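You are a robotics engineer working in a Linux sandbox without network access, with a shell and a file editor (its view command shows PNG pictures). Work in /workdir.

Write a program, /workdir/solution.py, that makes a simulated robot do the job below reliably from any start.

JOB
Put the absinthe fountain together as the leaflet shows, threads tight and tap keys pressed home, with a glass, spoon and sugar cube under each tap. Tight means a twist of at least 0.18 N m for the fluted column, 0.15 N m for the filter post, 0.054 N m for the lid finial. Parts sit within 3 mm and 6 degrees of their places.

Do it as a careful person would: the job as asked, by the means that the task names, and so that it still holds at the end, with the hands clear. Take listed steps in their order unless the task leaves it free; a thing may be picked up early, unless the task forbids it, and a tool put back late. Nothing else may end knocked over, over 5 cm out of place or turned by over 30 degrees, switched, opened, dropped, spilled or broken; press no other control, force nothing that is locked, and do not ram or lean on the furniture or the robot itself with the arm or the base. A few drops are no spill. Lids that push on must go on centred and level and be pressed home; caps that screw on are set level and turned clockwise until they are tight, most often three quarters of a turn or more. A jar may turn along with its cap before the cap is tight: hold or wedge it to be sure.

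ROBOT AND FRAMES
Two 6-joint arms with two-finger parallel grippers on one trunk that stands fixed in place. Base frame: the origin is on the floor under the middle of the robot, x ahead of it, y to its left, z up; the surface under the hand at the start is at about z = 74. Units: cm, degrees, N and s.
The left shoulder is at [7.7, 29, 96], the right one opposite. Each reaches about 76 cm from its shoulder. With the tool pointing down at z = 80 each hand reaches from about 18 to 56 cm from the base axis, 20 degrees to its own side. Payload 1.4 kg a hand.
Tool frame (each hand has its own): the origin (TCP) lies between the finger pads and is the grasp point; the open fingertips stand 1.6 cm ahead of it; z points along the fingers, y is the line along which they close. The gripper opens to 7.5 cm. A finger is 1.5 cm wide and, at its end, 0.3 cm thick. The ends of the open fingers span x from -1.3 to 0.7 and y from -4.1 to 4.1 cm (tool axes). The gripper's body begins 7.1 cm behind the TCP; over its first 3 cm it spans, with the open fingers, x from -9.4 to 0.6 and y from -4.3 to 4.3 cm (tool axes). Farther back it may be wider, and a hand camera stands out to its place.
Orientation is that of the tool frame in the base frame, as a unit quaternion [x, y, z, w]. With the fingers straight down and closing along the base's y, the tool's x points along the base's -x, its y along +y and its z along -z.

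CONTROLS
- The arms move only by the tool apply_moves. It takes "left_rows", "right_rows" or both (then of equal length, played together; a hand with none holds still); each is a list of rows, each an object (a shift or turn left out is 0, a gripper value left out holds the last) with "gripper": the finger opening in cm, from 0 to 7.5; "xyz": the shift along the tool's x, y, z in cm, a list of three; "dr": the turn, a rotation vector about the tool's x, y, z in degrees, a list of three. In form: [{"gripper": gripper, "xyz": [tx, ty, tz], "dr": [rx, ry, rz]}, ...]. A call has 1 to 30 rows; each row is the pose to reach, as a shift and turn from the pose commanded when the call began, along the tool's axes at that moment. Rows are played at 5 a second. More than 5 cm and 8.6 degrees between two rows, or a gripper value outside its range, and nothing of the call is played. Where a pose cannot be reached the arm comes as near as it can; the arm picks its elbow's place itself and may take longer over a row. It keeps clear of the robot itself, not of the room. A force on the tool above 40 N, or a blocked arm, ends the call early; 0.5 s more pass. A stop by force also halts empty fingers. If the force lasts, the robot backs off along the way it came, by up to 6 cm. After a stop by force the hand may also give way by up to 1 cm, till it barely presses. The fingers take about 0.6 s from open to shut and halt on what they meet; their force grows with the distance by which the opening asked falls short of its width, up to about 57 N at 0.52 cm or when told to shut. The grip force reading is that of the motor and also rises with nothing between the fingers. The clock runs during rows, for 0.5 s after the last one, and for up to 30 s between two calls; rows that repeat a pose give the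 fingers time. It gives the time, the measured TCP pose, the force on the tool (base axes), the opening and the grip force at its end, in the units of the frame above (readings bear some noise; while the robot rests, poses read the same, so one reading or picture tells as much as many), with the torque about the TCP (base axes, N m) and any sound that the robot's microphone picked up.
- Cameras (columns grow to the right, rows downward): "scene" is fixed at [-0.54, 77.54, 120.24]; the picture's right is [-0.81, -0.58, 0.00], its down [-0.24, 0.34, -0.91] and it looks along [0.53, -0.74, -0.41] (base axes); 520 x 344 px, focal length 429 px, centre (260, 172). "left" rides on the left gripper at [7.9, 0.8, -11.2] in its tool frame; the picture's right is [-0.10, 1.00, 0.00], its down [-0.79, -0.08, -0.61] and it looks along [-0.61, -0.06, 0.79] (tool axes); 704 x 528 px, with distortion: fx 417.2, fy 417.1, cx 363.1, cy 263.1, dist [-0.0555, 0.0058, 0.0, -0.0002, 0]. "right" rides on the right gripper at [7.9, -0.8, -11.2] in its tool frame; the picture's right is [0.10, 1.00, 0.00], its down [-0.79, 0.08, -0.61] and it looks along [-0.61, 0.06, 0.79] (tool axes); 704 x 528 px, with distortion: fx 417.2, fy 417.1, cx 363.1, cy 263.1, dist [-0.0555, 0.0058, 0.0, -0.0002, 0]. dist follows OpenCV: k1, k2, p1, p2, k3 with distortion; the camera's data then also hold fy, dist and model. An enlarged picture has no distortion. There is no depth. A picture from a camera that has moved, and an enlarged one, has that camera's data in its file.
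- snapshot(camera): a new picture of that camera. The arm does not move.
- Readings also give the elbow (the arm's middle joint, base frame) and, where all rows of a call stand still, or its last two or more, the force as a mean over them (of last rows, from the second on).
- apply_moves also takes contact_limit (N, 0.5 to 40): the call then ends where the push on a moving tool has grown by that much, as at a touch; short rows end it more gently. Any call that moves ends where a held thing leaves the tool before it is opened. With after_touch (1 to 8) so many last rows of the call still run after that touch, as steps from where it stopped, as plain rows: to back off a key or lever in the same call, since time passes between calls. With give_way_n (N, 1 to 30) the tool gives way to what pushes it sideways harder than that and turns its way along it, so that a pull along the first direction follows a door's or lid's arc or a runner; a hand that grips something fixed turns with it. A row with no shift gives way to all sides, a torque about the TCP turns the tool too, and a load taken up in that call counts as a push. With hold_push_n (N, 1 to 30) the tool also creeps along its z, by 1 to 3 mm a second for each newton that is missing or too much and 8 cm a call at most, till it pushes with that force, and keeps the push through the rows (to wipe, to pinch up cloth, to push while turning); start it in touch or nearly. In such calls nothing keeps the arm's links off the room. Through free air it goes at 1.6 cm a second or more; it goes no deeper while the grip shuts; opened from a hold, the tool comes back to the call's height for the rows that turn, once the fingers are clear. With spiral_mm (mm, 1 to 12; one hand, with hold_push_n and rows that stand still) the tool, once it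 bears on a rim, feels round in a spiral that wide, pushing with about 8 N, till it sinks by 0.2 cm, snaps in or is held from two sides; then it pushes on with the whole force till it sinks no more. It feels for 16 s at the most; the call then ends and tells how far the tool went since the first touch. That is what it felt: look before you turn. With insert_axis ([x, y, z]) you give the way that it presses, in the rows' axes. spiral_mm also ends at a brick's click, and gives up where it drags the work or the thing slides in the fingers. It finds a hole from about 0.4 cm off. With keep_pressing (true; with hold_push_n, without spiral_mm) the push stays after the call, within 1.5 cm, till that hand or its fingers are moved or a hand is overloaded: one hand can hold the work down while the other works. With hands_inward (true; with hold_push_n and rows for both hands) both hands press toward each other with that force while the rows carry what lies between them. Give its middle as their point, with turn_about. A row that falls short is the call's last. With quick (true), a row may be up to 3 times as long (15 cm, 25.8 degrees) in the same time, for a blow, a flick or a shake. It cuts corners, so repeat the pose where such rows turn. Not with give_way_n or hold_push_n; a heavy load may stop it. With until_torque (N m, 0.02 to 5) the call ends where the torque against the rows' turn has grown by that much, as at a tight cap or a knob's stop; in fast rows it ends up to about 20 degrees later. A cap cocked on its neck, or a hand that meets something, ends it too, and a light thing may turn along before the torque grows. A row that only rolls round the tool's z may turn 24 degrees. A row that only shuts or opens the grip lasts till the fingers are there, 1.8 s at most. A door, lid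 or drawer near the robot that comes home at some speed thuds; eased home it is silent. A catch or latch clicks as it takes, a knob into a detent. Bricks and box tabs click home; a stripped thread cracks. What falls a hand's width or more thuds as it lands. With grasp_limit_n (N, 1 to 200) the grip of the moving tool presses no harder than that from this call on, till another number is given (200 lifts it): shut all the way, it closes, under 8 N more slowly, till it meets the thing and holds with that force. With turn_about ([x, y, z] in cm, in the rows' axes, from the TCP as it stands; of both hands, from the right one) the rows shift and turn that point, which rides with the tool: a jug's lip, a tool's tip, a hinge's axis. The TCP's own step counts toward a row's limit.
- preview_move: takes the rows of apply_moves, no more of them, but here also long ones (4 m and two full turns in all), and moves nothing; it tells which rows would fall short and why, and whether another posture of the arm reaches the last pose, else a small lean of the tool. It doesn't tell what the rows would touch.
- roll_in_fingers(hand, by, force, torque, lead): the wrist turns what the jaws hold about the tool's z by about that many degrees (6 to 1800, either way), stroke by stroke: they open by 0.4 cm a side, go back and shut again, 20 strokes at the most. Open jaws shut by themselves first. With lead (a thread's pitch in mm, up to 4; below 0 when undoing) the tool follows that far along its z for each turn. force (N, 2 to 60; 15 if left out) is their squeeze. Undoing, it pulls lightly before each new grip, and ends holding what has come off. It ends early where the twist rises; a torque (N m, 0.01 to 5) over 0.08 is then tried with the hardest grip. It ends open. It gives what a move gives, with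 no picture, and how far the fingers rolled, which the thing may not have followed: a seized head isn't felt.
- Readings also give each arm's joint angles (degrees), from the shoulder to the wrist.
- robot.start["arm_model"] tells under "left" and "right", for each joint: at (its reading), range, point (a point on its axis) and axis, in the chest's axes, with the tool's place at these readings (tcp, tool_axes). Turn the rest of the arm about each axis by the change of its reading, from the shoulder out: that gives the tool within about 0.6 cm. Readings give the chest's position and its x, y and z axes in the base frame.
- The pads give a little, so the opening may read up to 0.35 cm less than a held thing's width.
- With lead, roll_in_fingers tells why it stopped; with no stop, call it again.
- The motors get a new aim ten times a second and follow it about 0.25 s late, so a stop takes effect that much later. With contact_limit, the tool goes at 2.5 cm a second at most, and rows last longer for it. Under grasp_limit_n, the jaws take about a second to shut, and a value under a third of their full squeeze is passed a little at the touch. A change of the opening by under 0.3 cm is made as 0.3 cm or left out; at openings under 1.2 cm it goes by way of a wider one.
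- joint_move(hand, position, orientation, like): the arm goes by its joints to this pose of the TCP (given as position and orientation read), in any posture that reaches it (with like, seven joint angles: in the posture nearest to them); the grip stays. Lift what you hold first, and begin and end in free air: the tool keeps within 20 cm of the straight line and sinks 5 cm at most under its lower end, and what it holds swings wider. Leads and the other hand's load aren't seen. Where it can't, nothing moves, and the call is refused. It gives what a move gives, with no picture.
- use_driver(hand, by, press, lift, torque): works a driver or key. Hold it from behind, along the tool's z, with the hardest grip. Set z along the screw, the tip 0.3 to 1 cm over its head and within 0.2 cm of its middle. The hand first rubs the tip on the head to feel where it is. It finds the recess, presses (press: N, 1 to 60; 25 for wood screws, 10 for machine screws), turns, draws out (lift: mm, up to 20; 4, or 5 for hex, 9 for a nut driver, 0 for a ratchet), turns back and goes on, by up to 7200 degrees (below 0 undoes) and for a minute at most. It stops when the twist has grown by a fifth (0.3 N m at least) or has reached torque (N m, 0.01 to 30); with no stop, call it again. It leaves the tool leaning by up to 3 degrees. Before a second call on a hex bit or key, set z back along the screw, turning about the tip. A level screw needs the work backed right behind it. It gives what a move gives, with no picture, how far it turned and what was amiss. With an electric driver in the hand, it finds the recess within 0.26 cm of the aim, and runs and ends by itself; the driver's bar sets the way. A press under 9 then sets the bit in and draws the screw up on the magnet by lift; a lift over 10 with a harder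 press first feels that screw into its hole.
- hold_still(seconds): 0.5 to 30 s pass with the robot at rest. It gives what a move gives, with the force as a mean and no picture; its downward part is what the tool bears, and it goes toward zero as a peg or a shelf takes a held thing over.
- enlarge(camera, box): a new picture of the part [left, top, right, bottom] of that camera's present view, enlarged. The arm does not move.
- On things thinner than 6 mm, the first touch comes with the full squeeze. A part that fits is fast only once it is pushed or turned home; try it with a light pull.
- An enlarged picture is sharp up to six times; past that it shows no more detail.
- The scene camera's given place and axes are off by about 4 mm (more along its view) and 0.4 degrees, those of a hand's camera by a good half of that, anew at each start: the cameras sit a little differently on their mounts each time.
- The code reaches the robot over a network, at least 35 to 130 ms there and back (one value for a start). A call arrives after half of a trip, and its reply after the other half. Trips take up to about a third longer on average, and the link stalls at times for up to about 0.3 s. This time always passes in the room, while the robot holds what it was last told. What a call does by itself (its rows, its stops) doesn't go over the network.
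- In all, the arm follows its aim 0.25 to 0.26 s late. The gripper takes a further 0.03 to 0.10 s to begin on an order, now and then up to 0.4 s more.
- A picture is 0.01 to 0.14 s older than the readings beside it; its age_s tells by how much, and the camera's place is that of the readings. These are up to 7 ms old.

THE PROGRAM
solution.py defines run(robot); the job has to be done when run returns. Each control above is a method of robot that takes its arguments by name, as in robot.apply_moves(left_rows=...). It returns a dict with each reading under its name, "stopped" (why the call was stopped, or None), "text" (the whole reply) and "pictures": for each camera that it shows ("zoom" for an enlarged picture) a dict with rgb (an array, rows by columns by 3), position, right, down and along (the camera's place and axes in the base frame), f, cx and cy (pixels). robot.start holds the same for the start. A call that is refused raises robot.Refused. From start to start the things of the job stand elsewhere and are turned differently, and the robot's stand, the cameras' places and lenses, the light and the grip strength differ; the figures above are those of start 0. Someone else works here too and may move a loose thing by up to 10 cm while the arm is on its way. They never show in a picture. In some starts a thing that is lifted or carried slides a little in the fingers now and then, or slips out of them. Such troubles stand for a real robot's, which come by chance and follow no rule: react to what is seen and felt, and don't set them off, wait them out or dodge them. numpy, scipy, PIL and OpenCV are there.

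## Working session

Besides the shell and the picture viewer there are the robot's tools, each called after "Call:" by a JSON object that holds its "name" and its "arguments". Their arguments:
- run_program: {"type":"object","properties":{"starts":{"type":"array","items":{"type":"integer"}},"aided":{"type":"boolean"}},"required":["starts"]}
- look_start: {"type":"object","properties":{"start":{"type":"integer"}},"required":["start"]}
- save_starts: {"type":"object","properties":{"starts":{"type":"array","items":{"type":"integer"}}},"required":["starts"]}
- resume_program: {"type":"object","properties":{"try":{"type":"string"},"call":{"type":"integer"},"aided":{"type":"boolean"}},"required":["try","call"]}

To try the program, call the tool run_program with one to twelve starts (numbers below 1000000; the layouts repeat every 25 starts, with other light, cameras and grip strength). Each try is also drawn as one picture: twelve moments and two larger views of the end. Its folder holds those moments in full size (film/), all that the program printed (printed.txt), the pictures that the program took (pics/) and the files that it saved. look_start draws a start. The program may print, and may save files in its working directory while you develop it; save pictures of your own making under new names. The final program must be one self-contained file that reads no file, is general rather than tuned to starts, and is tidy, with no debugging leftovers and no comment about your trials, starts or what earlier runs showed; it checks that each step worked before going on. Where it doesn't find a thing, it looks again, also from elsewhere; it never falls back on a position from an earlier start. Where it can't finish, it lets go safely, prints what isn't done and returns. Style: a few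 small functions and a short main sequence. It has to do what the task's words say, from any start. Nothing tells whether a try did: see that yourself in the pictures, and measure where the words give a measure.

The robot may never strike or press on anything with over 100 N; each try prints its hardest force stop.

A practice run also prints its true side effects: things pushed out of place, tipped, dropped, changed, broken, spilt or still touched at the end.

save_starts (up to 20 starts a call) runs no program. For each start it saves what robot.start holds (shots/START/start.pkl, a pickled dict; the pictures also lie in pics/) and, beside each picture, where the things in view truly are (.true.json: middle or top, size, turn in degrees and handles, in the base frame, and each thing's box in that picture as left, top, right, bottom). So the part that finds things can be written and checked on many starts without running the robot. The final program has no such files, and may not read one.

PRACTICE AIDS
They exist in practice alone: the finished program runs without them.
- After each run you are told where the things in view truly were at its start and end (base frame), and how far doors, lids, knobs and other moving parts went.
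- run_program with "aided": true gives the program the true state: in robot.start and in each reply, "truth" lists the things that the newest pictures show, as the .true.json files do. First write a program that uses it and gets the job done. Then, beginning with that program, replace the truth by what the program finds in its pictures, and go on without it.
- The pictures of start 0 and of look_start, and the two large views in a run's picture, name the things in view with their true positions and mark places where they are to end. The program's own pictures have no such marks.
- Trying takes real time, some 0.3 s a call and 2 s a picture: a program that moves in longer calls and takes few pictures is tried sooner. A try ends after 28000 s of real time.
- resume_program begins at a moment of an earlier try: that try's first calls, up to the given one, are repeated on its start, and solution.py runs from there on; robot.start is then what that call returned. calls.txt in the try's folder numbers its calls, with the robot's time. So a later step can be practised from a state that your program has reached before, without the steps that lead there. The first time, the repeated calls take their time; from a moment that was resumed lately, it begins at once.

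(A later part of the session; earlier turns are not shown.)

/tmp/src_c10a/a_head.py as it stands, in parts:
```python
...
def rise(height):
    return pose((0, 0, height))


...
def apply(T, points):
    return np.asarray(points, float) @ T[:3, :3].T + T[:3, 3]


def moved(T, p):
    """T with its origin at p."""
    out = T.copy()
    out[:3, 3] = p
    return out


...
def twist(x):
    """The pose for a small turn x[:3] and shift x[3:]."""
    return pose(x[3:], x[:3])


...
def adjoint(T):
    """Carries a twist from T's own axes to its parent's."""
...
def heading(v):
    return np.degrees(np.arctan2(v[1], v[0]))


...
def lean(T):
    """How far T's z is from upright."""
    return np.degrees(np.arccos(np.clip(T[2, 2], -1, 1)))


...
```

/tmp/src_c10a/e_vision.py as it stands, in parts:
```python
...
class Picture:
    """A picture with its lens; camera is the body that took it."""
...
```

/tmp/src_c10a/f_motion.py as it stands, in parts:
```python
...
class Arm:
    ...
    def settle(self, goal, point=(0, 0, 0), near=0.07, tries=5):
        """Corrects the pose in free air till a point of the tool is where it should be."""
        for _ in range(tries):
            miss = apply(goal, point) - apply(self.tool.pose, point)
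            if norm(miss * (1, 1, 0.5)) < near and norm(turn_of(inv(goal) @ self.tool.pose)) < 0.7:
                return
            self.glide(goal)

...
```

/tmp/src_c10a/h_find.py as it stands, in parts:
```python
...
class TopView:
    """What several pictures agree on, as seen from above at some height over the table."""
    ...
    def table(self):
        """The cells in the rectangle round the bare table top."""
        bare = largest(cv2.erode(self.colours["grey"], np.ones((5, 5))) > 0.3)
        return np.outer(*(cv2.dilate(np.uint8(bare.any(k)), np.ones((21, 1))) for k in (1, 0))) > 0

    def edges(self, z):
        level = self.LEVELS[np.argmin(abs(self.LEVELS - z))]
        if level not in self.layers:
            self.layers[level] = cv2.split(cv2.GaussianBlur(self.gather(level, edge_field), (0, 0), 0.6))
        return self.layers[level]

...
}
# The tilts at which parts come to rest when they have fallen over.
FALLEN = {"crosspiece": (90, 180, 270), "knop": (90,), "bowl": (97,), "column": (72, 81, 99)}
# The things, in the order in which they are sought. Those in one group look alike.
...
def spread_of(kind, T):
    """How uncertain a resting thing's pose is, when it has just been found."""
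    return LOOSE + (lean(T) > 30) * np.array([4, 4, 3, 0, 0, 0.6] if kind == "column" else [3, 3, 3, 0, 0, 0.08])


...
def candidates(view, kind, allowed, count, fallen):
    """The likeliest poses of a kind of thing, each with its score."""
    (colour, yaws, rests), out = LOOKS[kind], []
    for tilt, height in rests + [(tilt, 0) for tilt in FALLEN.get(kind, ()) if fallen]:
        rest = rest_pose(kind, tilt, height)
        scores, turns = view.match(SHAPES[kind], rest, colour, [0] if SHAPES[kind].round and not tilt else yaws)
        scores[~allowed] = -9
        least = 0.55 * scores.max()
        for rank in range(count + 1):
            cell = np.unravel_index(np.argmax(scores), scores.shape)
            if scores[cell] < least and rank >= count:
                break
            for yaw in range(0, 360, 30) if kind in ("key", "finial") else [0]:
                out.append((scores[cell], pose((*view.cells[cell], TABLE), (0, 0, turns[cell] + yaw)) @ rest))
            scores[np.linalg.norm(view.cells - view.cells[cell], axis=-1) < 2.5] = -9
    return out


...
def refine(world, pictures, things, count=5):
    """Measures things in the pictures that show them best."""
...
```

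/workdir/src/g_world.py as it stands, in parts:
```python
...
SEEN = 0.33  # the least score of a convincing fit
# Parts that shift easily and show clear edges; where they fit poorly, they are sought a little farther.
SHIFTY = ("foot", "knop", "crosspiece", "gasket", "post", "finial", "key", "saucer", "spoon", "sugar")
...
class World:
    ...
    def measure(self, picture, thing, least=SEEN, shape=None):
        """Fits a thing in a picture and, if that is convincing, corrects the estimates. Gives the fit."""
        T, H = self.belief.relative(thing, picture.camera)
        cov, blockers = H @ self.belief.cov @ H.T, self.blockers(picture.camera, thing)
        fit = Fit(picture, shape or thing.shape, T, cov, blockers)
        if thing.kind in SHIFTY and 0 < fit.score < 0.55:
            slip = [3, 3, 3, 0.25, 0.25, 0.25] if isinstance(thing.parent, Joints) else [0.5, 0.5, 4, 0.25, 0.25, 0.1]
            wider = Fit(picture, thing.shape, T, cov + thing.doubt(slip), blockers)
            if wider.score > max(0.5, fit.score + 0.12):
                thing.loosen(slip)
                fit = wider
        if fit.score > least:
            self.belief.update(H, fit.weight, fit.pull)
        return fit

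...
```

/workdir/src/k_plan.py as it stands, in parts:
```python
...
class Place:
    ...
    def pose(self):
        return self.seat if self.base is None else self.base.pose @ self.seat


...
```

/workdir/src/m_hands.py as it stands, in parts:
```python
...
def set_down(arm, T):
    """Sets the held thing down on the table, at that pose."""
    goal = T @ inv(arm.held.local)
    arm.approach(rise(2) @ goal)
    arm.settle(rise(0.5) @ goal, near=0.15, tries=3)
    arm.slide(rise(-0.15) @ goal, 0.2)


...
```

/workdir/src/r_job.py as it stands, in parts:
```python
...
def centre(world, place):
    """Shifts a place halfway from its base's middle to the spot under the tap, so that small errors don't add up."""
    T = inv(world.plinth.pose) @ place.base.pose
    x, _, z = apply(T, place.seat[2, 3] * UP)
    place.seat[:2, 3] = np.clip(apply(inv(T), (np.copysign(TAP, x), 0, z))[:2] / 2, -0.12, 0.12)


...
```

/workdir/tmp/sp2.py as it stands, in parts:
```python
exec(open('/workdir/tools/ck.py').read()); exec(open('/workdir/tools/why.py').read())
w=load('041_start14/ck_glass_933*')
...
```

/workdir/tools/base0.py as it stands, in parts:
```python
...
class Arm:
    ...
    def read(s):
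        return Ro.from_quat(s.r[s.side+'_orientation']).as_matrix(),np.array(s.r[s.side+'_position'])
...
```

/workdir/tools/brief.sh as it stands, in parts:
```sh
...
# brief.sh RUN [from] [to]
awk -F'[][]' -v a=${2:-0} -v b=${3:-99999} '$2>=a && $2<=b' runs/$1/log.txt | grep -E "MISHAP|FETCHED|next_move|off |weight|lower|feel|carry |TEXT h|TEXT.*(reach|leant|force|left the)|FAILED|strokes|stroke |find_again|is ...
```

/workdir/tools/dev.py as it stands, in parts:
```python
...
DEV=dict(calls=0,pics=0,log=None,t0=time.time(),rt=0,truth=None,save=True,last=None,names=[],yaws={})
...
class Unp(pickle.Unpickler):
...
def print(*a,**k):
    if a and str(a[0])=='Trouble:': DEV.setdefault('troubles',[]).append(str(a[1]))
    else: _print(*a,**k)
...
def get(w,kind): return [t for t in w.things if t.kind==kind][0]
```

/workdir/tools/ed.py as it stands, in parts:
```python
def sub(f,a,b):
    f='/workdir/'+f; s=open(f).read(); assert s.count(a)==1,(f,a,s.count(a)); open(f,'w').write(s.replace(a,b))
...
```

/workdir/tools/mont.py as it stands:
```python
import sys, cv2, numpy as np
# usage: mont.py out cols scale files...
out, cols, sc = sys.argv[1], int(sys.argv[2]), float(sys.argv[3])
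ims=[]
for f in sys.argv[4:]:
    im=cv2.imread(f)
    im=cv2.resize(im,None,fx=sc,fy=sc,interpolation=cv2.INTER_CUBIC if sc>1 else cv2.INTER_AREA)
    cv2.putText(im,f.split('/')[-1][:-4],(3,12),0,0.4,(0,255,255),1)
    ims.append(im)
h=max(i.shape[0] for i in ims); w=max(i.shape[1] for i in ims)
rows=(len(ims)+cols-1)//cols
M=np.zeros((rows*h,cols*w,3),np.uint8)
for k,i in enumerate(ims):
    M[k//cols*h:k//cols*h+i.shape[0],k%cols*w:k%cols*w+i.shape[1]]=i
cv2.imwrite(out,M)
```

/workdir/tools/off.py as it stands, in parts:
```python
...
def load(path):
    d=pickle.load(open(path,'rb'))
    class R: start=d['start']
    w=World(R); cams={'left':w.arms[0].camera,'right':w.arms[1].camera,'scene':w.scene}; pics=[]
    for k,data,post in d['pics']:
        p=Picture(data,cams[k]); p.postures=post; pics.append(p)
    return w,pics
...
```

View /tmp/m.png

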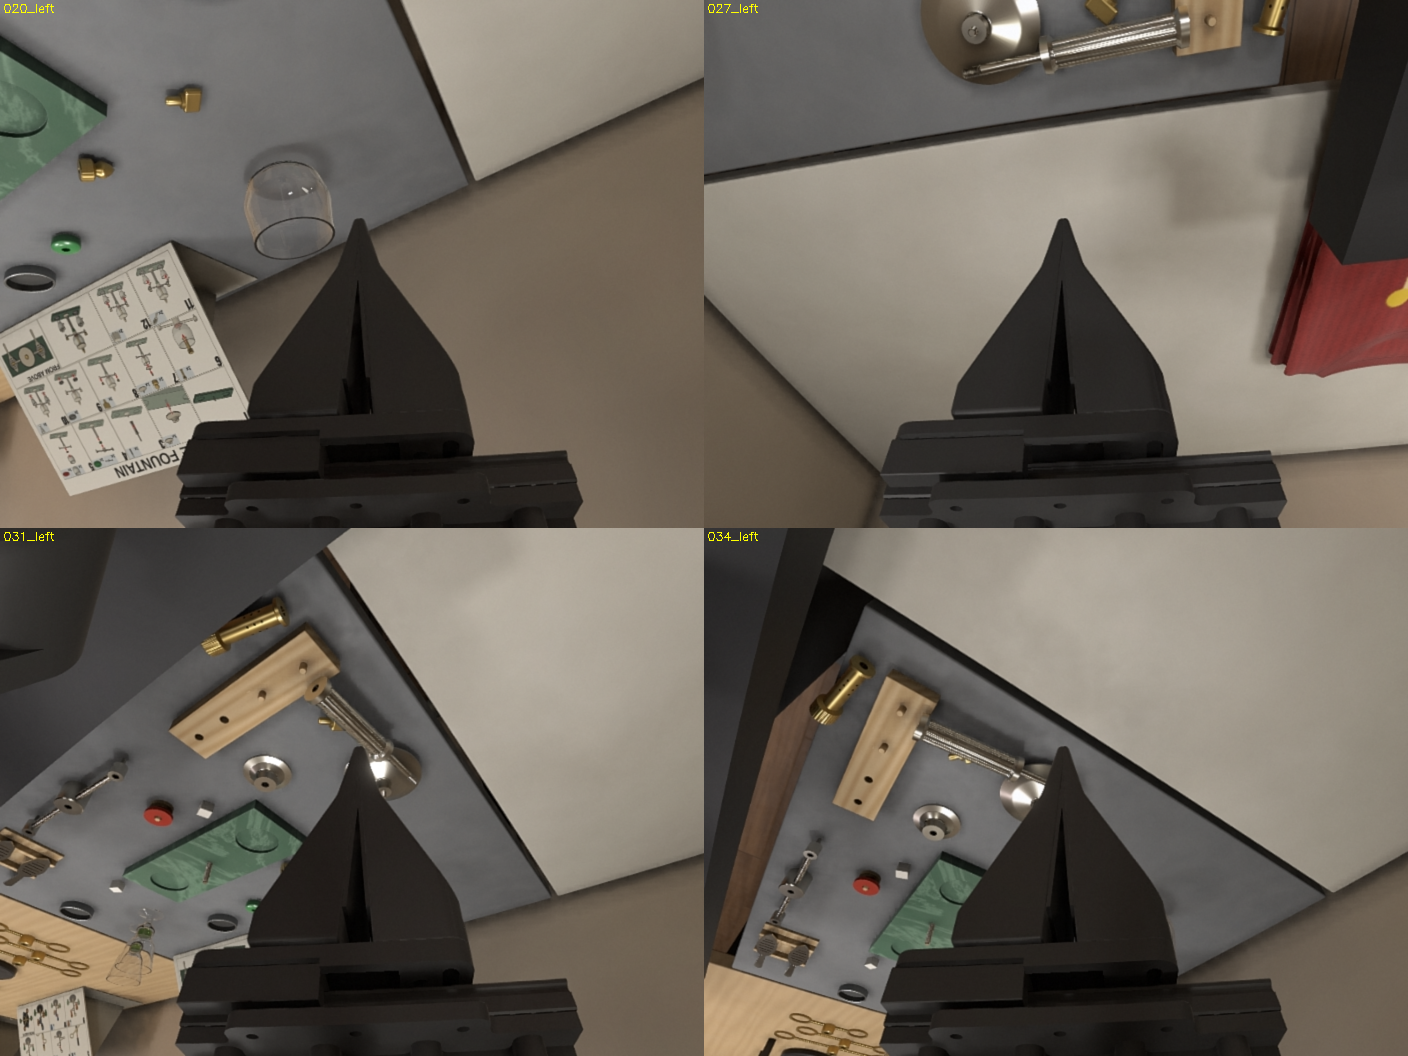

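```bash
cd /workdir; L=runs/044_start12/log.txt; awk -F'[][]' '$2>=110 && $2<=310' $L | grep -E "next_move|align|lower|feel|weight|TRUTH fluted|TRUTH bell|carry|CHECK" | cut -c1-110 | sed -E 's/lower to //; s/lateral //; s/  +/ /g' | awk 'NR<=22 || /next_move|align|TRUTH|carry|weight/' ; awk -F'[][]' '$2>=135 && $2<=160' $L | grep "  see" | cut -c1-100 | head -14
```

```text
[114] weight column 1.61 in hand off [-0.93 0.44 0.11 -0.05 -0.17 -0.1 ]
[145] align [-0.09 -0.08 0.05 -0. -0.04 -0.02]
[146] 0.50 () got 0.98 [-0.11 -0.07]
[147] feel_round 0.30 got 1.02 [-0.13 -0.05]
[148] 0.50 () got 0.97 [-0.11 -0.05]
[149] feel_round 0.55 got 1.01 [-0.18 -0.04]
[150] 0.50 () got 0.97 [-0.12 0. ]
[175] align [-0.09 0.04 -0.03 -0.04 -0.05 -0.06]
[176] 0.50 () got 1.06 [0. 0.08]
[177] feel_round 0.30 got 1.15 [0.03 0.28]
[178] 0.50 () got 1.05 [0.04 0.3 ]
[179] feel_round 0.55 got 1.15 [0.05 0.42]
[180] 0.50 () got 1.11 [0.15 0.51]
[198] align [-0.05 0.15 -0.22 -0.03 -0.05 -0.02]
[199] 0.50 () got 1.04 [-0.09 -0.09]
[200] feel_round 0.30 got 1.11 [-0.07 -0.05]
[201] 0.50 () got 1.04 [-0.07 0.01]
[202] feel_round 0.55 got 1.12 [-0.07 -0.03]
[203] 0.50 () got 1.05 [-0.03 -0.03]
[210] align [-0.18 0.02 -0.04 -0.04 -0.03 -0.01]
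[211] 0.50 () got 1.07 [0. 0.18]
[212] feel_round 0.30 got 1.15 [0.07 0.22]
[216] carry FAILED the column does not go in
[216] TRUTH bell foot [48.9, 7.0, 76.7] 170.0 0 [75.6, 77.8]
[216] TRUTH fluted column [49.1, 6.9, 87.6] -109.0 2 [78.8, 96.4]
[216] MISHAP the column does not go in ['attempt', 'mount', 'mount', 'carry', 'deliver', 'insert']
[228] next_move column left fit pitch 48 merit 0.4 to goal
[239] weight column 1.72 in hand off [ 0.31 0.2 -0.12 -0.15 0.04 -0. ]
[250] align [ 0.03 -0.05 -0.07 -0.03 -0.05 -0.02]
[259] align [-0.14 0.22 0.12 0.04 0.01 -0.17]
[268] align [-0.25 0.99 -0.04 0.01 -0.06 0.19]
[277] align [ 0.09 -0.23 -0.24 -0.01 0.03 -0.1 ]
[283] carry FAILED the column does not go in
[283] TRUTH bell foot [48.9, 7.0, 76.7] 170.0 0 [75.6, 77.8]
[283] TRUTH fluted column [49.2, 6.9, 87.9] -109.0 2 [79.0, 96.7]
[283] MISHAP the column does not go in ['attempt', 'mount', 'mount', 'carry', 'deliver', 'insert']
[293] next_move column left fit pitch 44 merit 0.7 to goal
[305] weight column 2.13 in hand off [ 0.16 1.09 -0.13 -0.25 -0.01 -0.15]
[138]   see left plinth 0.00/0.00 n=6 shift [0. 0. 0.] turn 0.0
[138]   see left column 0.79/0.48 n=35 shift [ 0.    0.02 -0.04] turn 0.1
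[139]   see right plinth 0.53/0.36 n=83 shift [-0.01 -0.   -0.01] turn 0.1
[139]   see right column 0.32/0.31 n=69 shift [0.   0.03 0.11] turn 0.1
[144]   see left plinth 0.00/0.00 n=6 shift [0. 0. 0.] turn 0.0
[144]   see left column 0.77/0.40 n=34 shift [ 0.    0.01 -0.05] turn 0.1
[145]   see right plinth 0.52/0.35 n=83 shift [-0.   -0.   -0.01] turn 0.0
[145]   see right column 0.31/0.31 n=67 shift [-0.03  0.08  0.1 ] turn 0.2
[152]   see left plinth 0.00/0.00 n=7 shift [0. 0. 0.] turn 0.0
[152]   see left column 0.79/0.56 n=37 shift [ 0.02  0.06 -0.02] turn 0.5
[153]   see right plinth 0.60/0.39 n=53 shift [ 0. -0.  0.] turn 0.0
[153]   see right column 0.32/0.31 n=69 shift [-0.05 -0.03  0.04] turn 0.3
[154]   see scene plinth 0.59/0.52 n=116 shift [ 0.03  0.   -0.19] turn 0.2
[154]   see scene column 0.36/0.19 n=97 shift [-0.02 -0.03  0.16] turn 0.1
```

```bash
cd /workdir; export OMP_NUM_THREADS=1; L=runs/044_start12/log.txt; awk -F'[][]' '$2>=104 && $2<=137' $L | cut -c1-110 | head -60; python3 tools/mont.py /tmp/m.png 2 0.9 runs/044_start12/ov/0144.jpg runs/044_start12/ov/0145.jpg runs/044_start12/ov/0154.jpg runs/044_start12/ov/0210.jpg
```

```text
[104]   see right column 0.53/0.44 n=252 shift [-0.09 -0.13  0.05] turn 0.1
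[105] slide left miss [-0.11  0.01 -0.05] 0.7deg (1.0,) F[-3.6 -2.   1. ]
[106] slide left miss [0.03 0.11 0.11] 0.5deg (1.0,) F[ 3.7  2.3 -3.4]
[107]   see left column 0.58/0.57 n=194 shift [ 0.09 -0.01  0.  ] turn 0.1
[108] slide left miss [-0.01 -0.15 -0.01] 0.1deg (1.0,) F[-1.1  0.3  1.3]
[109] slide left miss [-0.   -0.14 -0.07] 0.3deg (1.0,) F[-1.7 -1.3 -0.2]
[110] slide left miss [ 0.04 -0.03 -0.01] 0.2deg (1.0,) F[ 0.7 -0.5 -0.8]
[111] grip left (0, 30) -> 2.70 30.9N
[112] grip left (0,) -> 2.70 31.3N
[113] slide left miss [-0.07 -0.04 -0.05] 0.2deg (0.5,) F[ 0.7  0.3 -2.8]
[114]   see left column 0.55/0.52 n=168 shift [0.   0.04 0.07] turn 0.8
[114] weight column 1.61 in hand off [-0.93  0.44  0.11 -0.05 -0.17 -0.1 ]
[115] travel left to [47.99  6.4  91.95] miss [-0.11  0.19 -0.09] 0.5deg
[116]   see left plinth 0.00/0.00 n=6 shift [0. 0. 0.] turn 0.0
[116]   see left column 0.78/0.42 n=37 shift [-0.02 -0.01  0.1 ] turn 1.4
[117]   see right plinth 0.68/0.56 n=89 shift [-0.   -0.01 -0.04] turn 0.1
[117]   see right column 0.34/0.36 n=50 shift [0.03 0.08 0.01] turn 0.7
[118]   see scene plinth 0.57/0.43 n=136 shift [ 0.01 -0.01 -0.03] turn 0.1
[118]   see scene column 0.30/0.14 n=88 shift [-0.11 -0.11 -0.02] turn 0.5
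[119] slide left miss [-0.02 -0.06  0.17] 0.3deg (1.0,) F[ 0.  -0.1 -0.2]
[120] slide left miss [-0.01 -0.05  0.16] 0.2deg (1.0,) F[ 1.  -0.1  0.4]
[121] slide left miss [ 0.01 -0.03  0.15] 0.1deg (1.0,) F[0.3 0.3 1.6]
[122] slide left miss [-0.02 -0.05  0.15] 0.1deg (1.0,) F[-1.3  1.3  0.1]
[123] slide left miss [ 0.01 -0.05  0.15] 0.3deg (1.0,) F[0.1 0.  0.5]
[124]   see left plinth 0.00/0.00 n=6 shift [0. 0. 0.] turn 0.0
[124]   see left column 0.75/0.35 n=36 shift [-0.   -0.01  0.02] turn 0.1
[125]   see right plinth 0.51/0.33 n=82 shift [-0.01 -0.01 -0.02] turn 0.1
[125]   see right column 0.33/0.33 n=70 shift [-0.08  0.08  0.12] turn 0.9
[126] slide left miss [ 0.02 -0.05  0.14] 0.3deg (1.0,) F[-3.7  2.  -1.7]
[127] slide left miss [ 0.03 -0.06  0.14] 0.3deg (1.0,) F[-1.3  0.6  0.1]
[128] slide left miss [ 0.03 -0.06  0.14] 0.3deg (1.0,) F[-1.7  0.7 -0.2]
[129] slide left miss [ 0.03 -0.06  0.14] 0.3deg (1.0,) F[-1.7  0.4  0.7]
[130] slide left miss [ 0.06 -0.04  0.13] 0.2deg (1.0,) F[-2.8  1.6 -0.1]
[131]   see left plinth 0.00/0.00 n=6 shift [0. 0. 0.] turn 0.0
[131]   see left column 0.77/0.39 n=36 shift [ 0.   -0.01  0.01] turn 0.1
[132]   see right plinth 0.51/0.31 n=83 shift [-0.01 -0.   -0.01] turn 0.1
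[132]   see right column 0.32/0.33 n=70 shift [-0.09  0.1   0.12] turn 0.8
[133] slide left miss [ 0.05 -0.1   0.14] 0.3deg (1.0,) F[-1.1  0.6  0.5]
[134] slide left miss [ 0.14 -0.08  0.15] 0.4deg (1.0,) F[ 1.4 -0.4 -0.1]
[135] slide left miss [ 0.14 -0.1   0.13] 0.5deg (1.0,) F[-2.   1.6  0.8]
[136] slide left miss [ 0.13 -0.09  0.14] 0.5deg (1.0,) F[ 1.9 -0.2  0. ]
[137] slide left miss [ 0.1  -0.14  0.19] 0.3deg (1.0,) F[ 7.6 -3.1  1.3]
```

View /tmp/m.png

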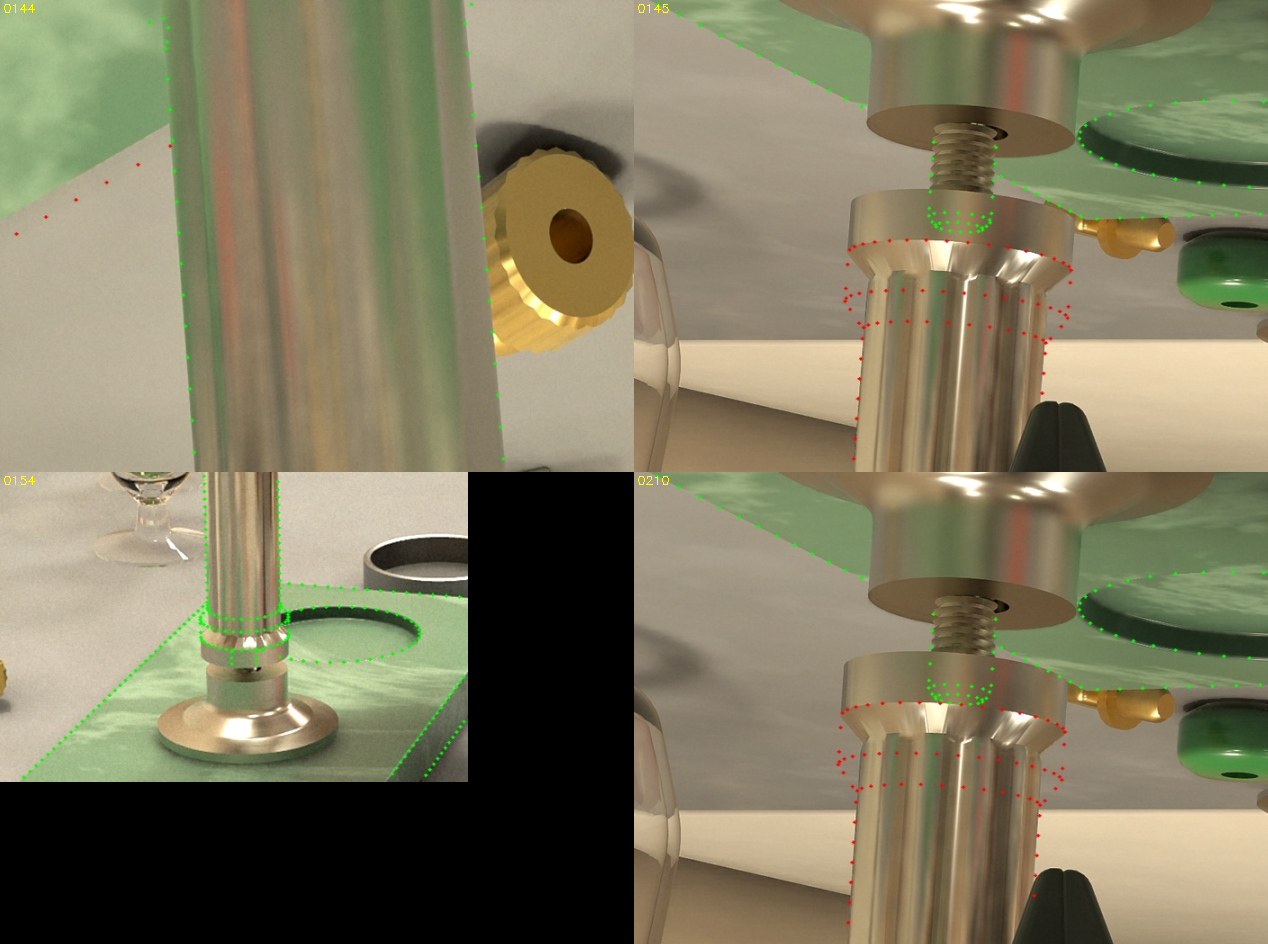

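```bash
cd /workdir; cat src/e_vision.py src/d_filter.py; L=runs/044_start12/log.txt; awk -F'[][]' '$2>=216 && $2<=245' $L | grep -E "see.*column|grip" | cut -c1-110; awk -F'[][]' '$2>=284 && $2<=320' $L | grep -E "see.*column|grip|lower" | cut -c1-110
```

```text
# ---------------------------------------------------------------- fitting models to pictures

class Picture:
    """A picture with its lens; camera is the body that took it."""

    def __init__(self, data, camera):
        self.rgb, self.camera, self.f = data["rgb"], camera, data["f"]
        self.centre, self.warp = np.array([data["cx"], data["cy"]]) - 0.5, data.get("dist", (0, 0))[:2]
        self.size, self.slopes = np.array(self.rgb.shape[1::-1]), None

    def project(self, points):
        """Pixels of points given in the camera's axes."""
        xy = points[..., :2] / np.maximum(points[..., 2:], 0.01)
        r2 = np.minimum((xy * xy).sum(-1, keepdims=True), 2)
        return xy * (1 + self.warp[0] * r2 + self.warp[1] * r2 * r2) * self.f + self.centre

    def rays(self, pixels):
        seen = xy = (np.asarray(pixels, float) - self.centre) / self.f
        for _ in range(5):
            r2 = (xy * xy).sum(-1, keepdims=True)
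            xy = seen / (1 + self.warp[0] * r2 + self.warp[1] * r2 * r2)
        return np.concatenate([xy, np.ones_like(xy[..., :1])], -1)

    def inside(self, pixels, margin=3):
        return ((pixels > margin) & (pixels < self.size - 1 - margin)).all(-1)

    def find_slopes(self, image=None, blur=0.9):
        image = np.log(self.rgb + np.float32(25)) if image is None else image
        image = cv2.GaussianBlur(image, (0, 0), blur)
        self.slopes = [cv2.Sobel(image, cv2.CV_32F, *d) for d in ((1, 0), (0, 1))]
        self.grain = 0.02 + 2 * np.median(np.hypot(*[s[::4, ::4] for s in self.slopes]))

    def edge_strength(self, pixels, normals, offsets):
        """For each pixel and offset along its normal: how clear an edge runs across, from 0 to 1."""
        if self.slopes is None:
            self.find_slopes()
        across, lengthwise = 0, 0
        nx, ny = normals.astype(np.float32).T[:, :, None, None]
        for shift in (-1.5, 0, 1.5):
            at = ((pixels + shift * normals[:, ::-1] * (1, -1))[:, None] + normals[:, None] * offsets[:, None])
            gx, gy = (np.atleast_3d(cv2.remap(s, at.astype(np.float32), None, cv2.INTER_LINEAR)) for s in self.slopes)
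            across, lengthwise = across + gx * nx + gy * ny, lengthwise + gy * nx - gx * ny
        across, lengthwise = (np.sqrt((x * x).mean(-1)) / 3 for x in (across, lengthwise))
        return np.maximum(across - lengthwise, 0) / (across + self.grain), across


def visible_edges(picture, shape, T, blockers):
    """The shape's edges at T (camera axes): pixels, normals, and how a twist moves them across."""
    points, runs = shape.edges(inv(T)[:3, 3])
    seen = apply(T, points)
    keep = picture.inside(picture.project(seen)) & (seen[:, 2] > 3)
    for other, there in blockers:
        back = inv(there)
        keep[keep] = ~other.hides(apply(back, seen[keep]), back[:3, 3])
    points, runs, seen = points[keep], runs[keep], seen[keep]
    pixels = picture.project(seen)
    slopes = np.stack([picture.project(seen + 0.01 * axis) - pixels for axis in T[:3, :3].T], -1) / 0.01
    normals = unit(np.einsum("nij,nj->ni", slopes, runs))[:, ::-1] * (1, -1)
    shifts = np.einsum("ni,nij->nj", normals, slopes)
    return pixels, normals, np.c_[np.radians(np.cross(points, shifts)), shifts]


def best_twist(table, offsets, J, start, cov):
    """Searches the likely twists for the one that lays most model edges on picture edges."""
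    values, vectors = np.linalg.eigh(cov)
    root = vectors * np.sqrt(np.maximum(values, 1e-12))
    rows, pitch = np.arange(len(J)), offsets[1] - offsets[0]
    best = np.linalg.solve(root, start)[None]
    reach = np.sqrt(((J @ root) ** 2).sum(1).mean())
    for width, count in ((1.2, 700), (0.45, 300), (0.2, 200), (0.08, 150)):
        soft = cv2.GaussianBlur(table, (0, 1), max(0.6, 0.15 * width * reach / pitch))
        tries = np.r_[best, best[RNG.integers(len(best), size=count)] + width * RNG.normal(size=(count, 6))]
        columns = np.clip(((tries @ root.T - start) @ J.T - offsets[0]) / pitch + 0.5, 0, len(offsets) - 1)
        gain = (soft[rows, columns.astype(int)].mean(1) - soft.mean()) * np.exp(-0.02 * (tries ** 2).sum(1))
        best = tries[np.argsort(-gain)[:4]]
    return root @ best[0]


class Fit:
    """Fits a shape that is expected at T (camera axes), with covariance cov of its twist.

    score is the share of its edges that the picture bears out, least that share in the worst level direction.
    """

    def __init__(self, picture, shape, T, cov, blockers=(), rounds=3):
        self.pose, self.twist, self.score, self.least = T, np.zeros(6), 0.0, 0.0
        depth = max(apply(T, shape.middle)[2], 5)
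        tight = max(0.6, 0.018 * picture.f / depth)
        prior = np.linalg.inv(cov + 1e-8 * np.eye(6))
        for step in range(rounds):
            pixels, normals, J = visible_edges(picture, shape, self.pose, blockers)
            if len(J) < 12:
                self.score = 0.0
                return
            doubt = np.sqrt(((J @ cov) * J).sum(1).mean())
            reach = 5 * tight + min(110, 3.5 * doubt * (1, 0.15, 0)[min(step, 2)])
            offsets = np.linspace(-reach, reach, 2 * int(min(reach / 0.7, 45)) + 1)
            table, raw = picture.edge_strength(pixels, normals, offsets)
            start = self.twist
            if step < 2 and doubt > tight * (1, 6)[step]:
                self.twist = best_twist(table, offsets, J, start, cov if step == 0 else cov * 0.03 + np.outer(start, start))
            self.settle(table, raw, offsets, J, start, prior, tight)
            self.pose = T @ twist(self.twist)
        floor = np.diag(np.square([0.25, 0.25, 0.25, 0, 0, 0]))
        sight = unit(inv(self.pose)[:3, 3] - shape.middle)
        floor[3:, 3:] = (0.012 + 0.15 * depth / picture.f) ** 2 * np.eye(3) + (0.008 * depth) ** 2 * np.outer(sight, sight)
        floor = adjoint(pose(shape.middle)) @ floor @ adjoint(pose(shape.middle)).T
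        damping = np.linalg.inv(np.eye(6) + self.weight @ floor)
        self.weight, self.pull = damping @ self.weight, damping @ self.pull

    def settle(self, table, raw, offsets, J, start, prior, tight):
        """Draws the model's edges to the nearest clear ridges of the table."""
        left, mid, right = raw[:, :-2], raw[:, 1:-1], raw[:, 2:]
        pitch = offsets[1] - offsets[0]
        ridges = offsets[1:-1] + pitch * np.clip((left - right) / (2 * (left + right - 2 * mid) - 1e-9), -0.5, 0.5)
        clear = table[:, 1:-1] ** 2 * ((mid > left) & (mid >= right))
        for width in max(tight, pitch * 0.6) * np.array([2.5, 1.8, 1.3, 1, 1, 1]):
            share = clear * np.exp(-0.5 * ((ridges - (J @ (self.twist - start))[:, None]) / width) ** 2)
            total = share.sum(1)
            goal = (share * ridges).sum(1) / (total + 1e-9) + J @ start
            trust = total / (total + 0.12)
            weighted = J.T * trust * min(1, 40 / len(J)) / tight ** 2
            self.weight, self.pull = weighted @ J, weighted @ goal
            self.twist = np.linalg.solve(self.weight + prior, self.pull)
        level = J[:, 3:5]
        self.score = trust.mean()
        self.least = np.linalg.eigvals(np.linalg.solve(level.T @ level + np.eye(2), level.T * trust @ level)).real.min()


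# ---------------------------------------------------------------- what the robot believes

class Filter:
    """The joint uncertainty of all estimates. Each member owns some numbers and corrects itself."""

    def __init__(self):
        self.members, self.cov = [], np.zeros((0, 0))

    def add(self, member, spread):
        n = len(self.cov)
        member.slots = np.arange(n, n + len(spread))
        self.members.append(member)
        self.cov = np.pad(self.cov, (0, len(spread)))
        self.reset(member.slots, spread)

    def reset(self, slots, spread):
        """Forgets what was known of some numbers; spread holds deviations or a covariance."""
        self.cov[slots, :] = self.cov[:, slots] = 0
        self.cov[np.ix_(slots, slots)] = np.diag(np.square(spread)) if np.ndim(spread) == 1 else spread

    def loosen(self, slots, spread):
        self.cov[slots, slots] += np.square(spread)

    def relative(self, body, base):
        """body's pose in base's axes, and how its twist depends on the filter's numbers."""
        T, H = body.pose, np.zeros((6, len(self.cov)))
        for member, sign in ((body, 1), (base, -1)):
            while member is not None:
                H[:, member.slots] += sign * member.jacobian()
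                member = member.parent
        return (T if base is None else inv(base.pose) @ T), adjoint(inv(T)) @ H

    def update(self, H, weight, pull):
        """Takes in a measurement of H's twist, given as an information matrix and vector."""
        PH = self.cov @ H.T
        gain = PH @ np.linalg.inv(np.eye(len(H)) + weight @ H @ PH)
        self.cov -= gain @ weight @ PH.T
        self.cov = (self.cov + self.cov.T) / 2
        step = gain @ pull
        for member in self.members:
            member.correct(step[member.slots])


class Body:
    """A part or a camera, at a pose relative to what carries it."""

    def __init__(self, belief, kind, local, spread, parent=None):
        self.belief, self.kind, self.shape = belief, kind, SHAPES.get(kind)
        self.local, self.parent, self.steps, self.mishaps = local, parent, 0, 0
        belief.add(self, spread)

    @property
    def pose(self):
        return self.local if self.parent is None else self.parent.pose @ self.local

    @property
    def position(self):
        return self.pose[:3, 3]

    @property
    def centre(self):
        return apply(self.pose, self.shape.middle)

    def jacobian(self):
        return adjoint(self.pose)

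    def correct(self, step):
        self.local = self.local @ twist(step)

    def doubt(self, spread):
        """The covariance of its twist for turns round its middle and shifts, given in its parent's axes."""
        A = adjoint(pose(self.shape.middle) @ moved(inv(self.local), 0))
        if self.shape.round:
            A[2] = 0
        return A @ np.diag(np.square(spread)) @ A.T

    def put(self, parent, local, spread):
        """From now on it rides on parent, about there."""
        self.parent, self.local = parent, local
        self.belief.reset(self.slots, self.doubt(spread))

    def loosen(self, spread):
        self.belief.cov[np.ix_(self.slots, self.slots)] += self.doubt(spread)

    def hand_over(self, parent):
        """From now on it rides on parent, where it is believed to be."""
        self.local, H = self.belief.relative(self, parent)
        self.parent, F = parent, np.eye(len(self.belief.cov))
        F[self.slots] = H
        self.belief.cov = F @ self.belief.cov @ F.T


class Joints:
    """An arm's true posture, and so its tool's pose: the readings plus fixed offsets, sag and play."""

    OFFSETS = np.array([0.6, 0.5, 0.5, 3.5, 3.5, 3.5])
    PLAY = np.array([0.06, 0.04, 0.04, 0.07, 0.1, 0.1])
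    SAG = np.array([0, 0.045, 0.035, 0.28, 0.6, 0.5])
    BACKLASH = np.array([0.1, 0, 0, 0, 0, 0])

    def __init__(self, belief, side, shoulder):
        self.belief, self.side, self.parent = belief, side, shoulder
        self.offsets, self.play, self.lag, self.read = np.zeros(6), np.zeros(6), np.zeros(6), HOME_ANGLES
        belief.add(self, np.r_[self.OFFSETS, self.PLAY])

    def sense(self, read, torques=0):
        """Takes new readings. The play of a joint is forgotten as far as it has moved."""
        kept, slots = np.exp(-abs(read - self.read) / 4), self.slots[6:]
        self.belief.cov[slots, :] *= kept[:, None]
        self.belief.cov[:, slots] *= kept
        self.belief.loosen(slots, self.PLAY * np.sqrt(1 - kept ** 2))
        self.lag = np.clip(self.lag + self.read - read, -self.BACKLASH, self.BACKLASH)
        self.read, self.play, self.torques = read, self.play * kept, torques
        self.sag = self.sag_at(read)
        self.correct(np.zeros(12))

    def sag_at(self, q):
        return self.SAG * (gravity_torques(self.side, q) + self.torques)

    def correct(self, step):
        self.offsets, self.play = self.offsets + step[:6], self.play + step[6:]
        self.angles = self.read + self.offsets + self.sag + self.play + self.lag
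        self.frames = links(self.side, self.angles)

    def reading_for(self, q):
        """What the joints will read when they truly stand at q."""
        return q - self.offsets - self.sag_at(q) - self.play * np.exp(-abs(q - self.angles) / 4) - self.lag

    @property
    def pose(self):
        return self.parent.pose @ self.frames[-1] @ HOME_TOOL

    def jacobian(self):
        points, axes = joint_lines(self.side, self.frames)
        return adjoint(self.parent.pose) @ np.tile(np.r_[axes.T, np.radians(np.cross(points, axes)).T], 2)
[225] grip left (3.6,) -> 3.59 0.0N
[227]   see left column 0.64/0.62 n=178 shift [0.06 0.1  0.05] turn 0.2
[228]   see right column 0.59/0.47 n=261 shift [-0.16 -0.   -0.  ] turn 0.6
[231]   see left column 0.60/0.59 n=202 shift [-0.09 -0.06 -0.13] turn 0.1
[232]   see right column 0.61/0.57 n=262 shift [ 0.   -0.01 -0.05] turn 0.5
[234]   see left column 0.61/0.51 n=209 shift [-0.   -0.   -0.05] turn 0.1
[236] grip left (0, 30) -> 2.70 26.5N
[237] grip left (0,) -> 2.70 26.5N
[239]   see left column 0.58/0.49 n=179 shift [-0.02  0.01  0.02] turn 0.6
[241]   see left column 0.68/0.34 n=47 shift [-0.01  0.03 -0.05] turn 0.4
[242]   see right column 0.33/0.39 n=46 shift [-0.07  0.25  0.02] turn 0.1
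[243]   see scene column 0.28/0.11 n=90 shift [-0.02 -0.01  0.05] turn 0.1
[290] grip left (3.6,) -> 3.59 0.0N
[292]   see left column 0.59/0.57 n=176 shift [-0.16  0.03 -0.66] turn 1.2
[293]   see right column 0.65/0.62 n=234 shift [-0.26 -0.    0.09] turn 0.5
[296]   see left column 0.62/0.59 n=191 shift [ 0.14  0.05 -0.04] turn 0.5
[297]   see right column 0.64/0.61 n=264 shift [-0.07 -0.01 -0.06] turn 0.4
[299]   see left column 0.55/0.48 n=191 shift [0.02 0.02 0.01] turn 0.3
[302] grip left (0, 30) -> 2.70 26.5N
[303] grip left (0,) -> 2.70 26.3N
[305]   see left column 0.57/0.51 n=162 shift [-0.1   0.06  0.04] turn 0.8
[307]   see left column 0.86/0.84 n=30 shift [-0.   -0.   -0.01] turn 0.5
[308]   see right column 0.71/0.66 n=50 shift [-0.   -0.06  0.01] turn 0.1
[309]   see scene column 0.52/0.49 n=89 shift [-0.02 -0.04  0.01] turn 0.1
[313]   see left column 0.84/0.84 n=30 shift [-0.   -0.   -0.01] turn 0.0
[314]   see right column 0.65/0.64 n=71 shift [-0.01 -0.01  0.02] turn 0.3
[315] lower to 0.50 () got 1.07 lateral [0.21 0.05]
[317] lower to 0.50 () got 0.50 lateral [-0.05 -0.02]
[318] lower to 0.50 (0.7, 0.4) got 0.49 lateral [-0.05 -0.03]
[320] grip left (3.6,) -> 3.59 0.1N
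```

```bash
cd /workdir; export OMP_NUM_THREADS=1 OPENBLAS_NUM_THREADS=1; sed -n 1,30p tools/sf.py; cat > tmp/slide.py <<'E'
exec(open('/workdir/tools/lib.py').read())
import pickle
def pic(path):
    d=pickle.load(open(path,'rb')); p=Picture.__new__(Picture); p.rgb=cv2.imdecode(d['jpg'],1); p.f,p.centre,p.warp=d['f'],d['centre'],d['warp']; p.size=np.array(p.rgb.shape[1::-1]); p.slopes=None; return p,d
for n in (116,117,118,125,132,139,145,154,210,242,243):
    p,d=pic('runs/044_start12/ov/%04d.pkl'%n); k,T,s,oth,bl=[f for f in d['fits'] if f[0]=='column'][0]
    sh=SHAPES[k]; B=[(SHAPES[a],X) for a,X in oth]; out=[]
    R=moved(pose(turn=(0,45,0)),0); A=adjoint(pose((0,0,float(os.environ.get('Z',8.8))))@R)
    for i in range(5):
        f=Fit(p,sh,T,A@np.diag(np.square([3,4,3,.45,.2,.45]))@A.T,B); out.append('%.2f %s'%(f.score,f.twist[3:].round(1)))
    print(n,d['cam'],'%.2f'%s,'|',' '.join(out))
E
python3 tmp/slide.py
```

```text
# shape fitting on saved close-ups: data=closeups(kind); tune(make,params,data); sheet(shape,data,out)
exec(open('/workdir/tools/lib.py').read())
class Cam:
    def __init__(s,k): s.kind=k
def closeups(kind,pat='/workdir/runs/*/ov/*.pkl',least=0.3,most=24,minf=700,keep=lambda T,cam:True):
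    out=[]
    for f in sorted(glob.glob(pat)):
        d=pickle.load(open(f,'rb'))
        for k,T,score,others,arms in d['fits']:
            if k==kind and score>least and d['f']>minf and keep(T,d['pose']):
                out.append((f,d,T,others,arms))
    out=[out[i] for i in np.unique(np.linspace(0,len(out)-1,most).astype(int))] if out else []
    res=[]
    for f,d,T,others,arms in out:
        p=Picture(dict(rgb=cv2.imdecode(d['jpg'],1),f=d['f'],cx=d['centre'][0]+.5,cy=d['centre'][1]+.5,dist=d['warp']),Cam(d['cam']))
        own=[FINGERS[1],FINGERS[-1],PALM]; full=own+[STALK]+list(LINKS.values())
        shapes=own+full if d['cam']=='left' else full+own
        p.name=f.split('/')[-3][:3]+'_'+f.split('/')[-3].split('start')[1]+'_'+f[-8:-4]; p.pose=d['pose']
        res.append([p,T,[(SHAPES[k],X) for k,X in others if norm(X[:3,3]-T[:3,3])<14]+list(zip(shapes,arms[-10:]))])
    return res
def refit(shape,data,sp=(1,1,1,.1,.1,.1)):
    sc=[]
    for d in data:
        A=adjoint(pose(shape.middle)); 
        if shape.round: A[:,2]=0
        f=Fit(d[0],shape,d[1],A@np.diag(np.square(sp))@A.T,d[2]); d[1]=f.pose; sc.append(f.score)
    return np.array(sc)
def rate(shape,data):
    tot=0
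    for p,T,bl in data:
116 left 0.78 | 0.77 [ 0.  -0.   0.1] 0.81 [ 0.  0. -0.] 0.77 [ 0.  -0.   0.1] 0.70 [0.  0.  0.3] 0.75 [0.  0.  0.1]
117 right 0.34 | 0.48 [-0.2 -0.2 -0.7] 0.48 [-0.2 -0.2 -0.7] 0.48 [-0.2 -0.2 -0.7] 0.48 [-0.2 -0.2 -0.7] 0.49 [-0.2 -0.2 -0.7]
118 scene 0.30 | 0.53 [ 0.2  0.1 -0.6] 0.53 [ 0.2  0.1 -0.6] 0.53 [ 0.2  0.1 -0.6] 0.53 [ 0.2  0.1 -0.6] 0.52 [ 0.2  0.1 -0.6]
125 right 0.33 | 0.66 [-0.2  0.1 -0.7] 0.66 [-0.1  0.1 -0.6] 0.67 [-0.1  0.1 -0.6] 0.66 [-0.1  0.1 -0.6] 0.66 [-0.1  0.1 -0.6]
132 right 0.32 | 0.44 [-0.2  0.1 -1.3] 0.67 [-0.1  0.1 -0.6] 0.67 [-0.1  0.  -0.6] 0.67 [-0.1  0.  -0.6] 0.67 [-0.1  0.  -0.6]
139 right 0.32 | 0.63 [-0.1  0.1 -0.6] 0.32 [-0.4  0.2 -1.9] 0.64 [-0.1  0.1 -0.6] 0.63 [-0.1  0.1 -0.6] 0.63 [-0.1  0.1 -0.6]
145 right 0.31 | 0.62 [-0.1  0.  -0.6] 0.46 [ 0.1 -0.4 -0.6] 0.61 [-0.1  0.1 -0.6] 0.61 [-0.1  0.1 -0.6] 0.61 [-0.1  0.  -0.6]
154 scene 0.36 | 0.58 [ 0.1  0.1 -0.6] 0.58 [ 0.1  0.1 -0.6] 0.58 [ 0.1  0.1 -0.6] 0.58 [ 0.1  0.1 -0.6] 0.58 [ 0.1  0.1 -0.6]
210 right 0.32 | 0.44 [ 0.7 -0.7 -0.5] 0.65 [-0.2  0.1 -0.7] 0.45 [ 0.7 -0.7 -0.5] 0.65 [-0.2  0.1 -0.7] 0.65 [-0.2  0.1 -0.7]
242 right 0.33 | 0.37 [-1.3 -0.  -0.5] 0.49 [-0.3  0.1 -0.6] 0.49 [-0.3  0.1 -0.6] 0.49 [-0.3  0.1 -0.6] 0.49 [-0.3  0.  -0.6]
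243 scene 0.28 | 0.54 [ 0.1 -0.1 -0.5] 0.54 [ 0.1 -0.1 -0.5] 0.54 [ 0.1 -0.1 -0.5] 0.54 [ 0.1 -0.1 -0.5] 0.54 [ 0.1 -0.1 -0.5]
```

```bash
cd /workdir; export OMP_NUM_THREADS=1 OPENBLAS_NUM_THREADS=1; cp -r src /tmp/src_c11a; python3 - <<'E'
exec(open('tools/ed.py').read())
sub('src/g_world.py','''        if thing.kind in SHIFTY and 0 < fit.score < 0.55:
            slip = [3, 3, 3, 0.25, 0.25, 0.25] if isinstance(thing.parent, Joints) else [0.5, 0.5, 4, 0.25, 0.25, 0.1]
''','''        held = isinstance(thing.parent, Joints)
        if (held or thing.kind in SHIFTY) and 0 < fit.score < 0.55:
            slip = [3, 4, 3, 0.45, 0.2, 0.45] if held else [0.5, 0.5, 4, 0.25, 0.25, 0.1]
''')
sub('src/g_world.py','''# Parts that shift easily and show clear edges; where they fit poorly, they are sought a little farther.''','''# Parts that shift easily and show clear edges. Where they fit poorly they are sought a little farther, as are held ones.''')
sub('src/m_hands.py','''    arm.settle(rise(0.5) @ goal, near=0.15, tries=3)
''','''    arm.settle(rise(2) @ goal, near=0.15, tries=2)
''')
sub('src/h_find.py','''# The tilts at which parts come to rest when they have fallen over.
FALLEN = {"crosspiece": (90, 180, 270), "knop": (90,), "bowl": (97,), "column": (72, 81, 99)}''','''# The tilts and heights at which parts may also rest when they have fallen, or have been put down for a while.
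FALLEN = {"crosspiece": [(90, 0), (180, 0), (270, 0)], "knop": [(90, 0)], "bowl": [(97, 0)], "post": [(0, 0)],
          "finial": [(0, 0)], "column": [(72, 0), (81, 0), (99, 0), (90, 1.2)]}''')
sub('src/h_find.py','''rests + [(tilt, 0) for tilt in FALLEN.get(kind, ()) if fallen]:''','''rests + FALLEN.get(kind, []) * bool(fallen):''')
E
cat > tmp/f15.py <<'E'
exec(open('/workdir/tools/ck.py').read())
import sys
for f in sys.argv[1:]:
    u=Unp(open('runs/'+f,'rb')); u.robot=None; w,pics,area,lost=u.load()
    t=time.time(); view=TopView(pics,area)
    for k,T,fit in _seek(w,view,[lost.kind],True if len(pics)<8 else view.table(),lost):
        print(f,k,apply(T,SHAPES[k].middle).round(1),'tilt %.0f head %.0f fit %.2f'%(lean(T),heading(T[:3,2]),fit),'%.0fs'%(time.time()-t))
        if fit>.3:
            lost.put(None,T,spread_of(k,T)); DEV['save']=False; refine(w,pics,[lost]); print('   ->',lost.centre.round(2),'%.1f %.1f'%(lean(lost.pose),heading(lost.pose[:3,2])))
E
python3 tmp/f15.py 044_start15/again_130.pkl 044_start15/again_184.pkl 044_start19/again_417.pkl 044_start19/again_468.pkl 037_start7/again_244.pkl
```

```text
044_start15/again_130.pkl column [ 66.  -20.8  75.4] tilt 90 head -96 fit 0.29 9s
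044_start15/again_130.pkl column [ 65.8 -30.6  75.4] tilt 90 head -96 fit 0.27 9s
044_start15/again_130.pkl column [ 65.6 -24.8  75.7] tilt 99 head 90 fit 0.27 9s
044_start15/again_184.pkl column [ 66.  -23.6  75.4] tilt 90 head 90 fit 0.27 9s
044_start15/again_184.pkl column [ 66.  -15.4  75.7] tilt 99 head 84 fit 0.27 9s
044_start15/again_184.pkl column [ 64.2 -31.4  76.6] tilt 90 head -96 fit 0.27 9s
044_start19/again_417.pkl post [28.3 -1.5 77.8] tilt 0 head 0 fit 0.62 0s
   -> [28.33 -1.56 77.83] 0.1 -98.1
044_start19/again_417.pkl post [16.1 11.7 75.4] tilt 91 head 80 fit 0.17 0s
044_start19/again_417.pkl post [29.3 -0.3 75.4] tilt 91 head 60 fit 0.14 0s
044_start19/again_468.pkl post [28.4 -1.6 77.8] tilt 0 head 0 fit 0.59 3s
   -> [28.26 -1.58 77.84] 0.1 3.7
044_start19/again_468.pkl post [ 33.8 -28.8  75.4] tilt 91 head 20 fit 0.22 3s
044_start19/again_468.pkl post [29.2  0.  75.4] tilt 91 head -140 fit 0.15 3s
037_start7/again_244.pkl crosspiece [19.9  7.8 75.7] tilt 90 head -162 fit 0.17 2s
037_start7/again_244.pkl crosspiece [36.3  2.2 75.7] tilt 90 head -6 fit 0.15 2s
037_start7/again_244.pkl crosspiece [36.1 11.  75.7] tilt 90 head -0 fit 0.13 2s
```

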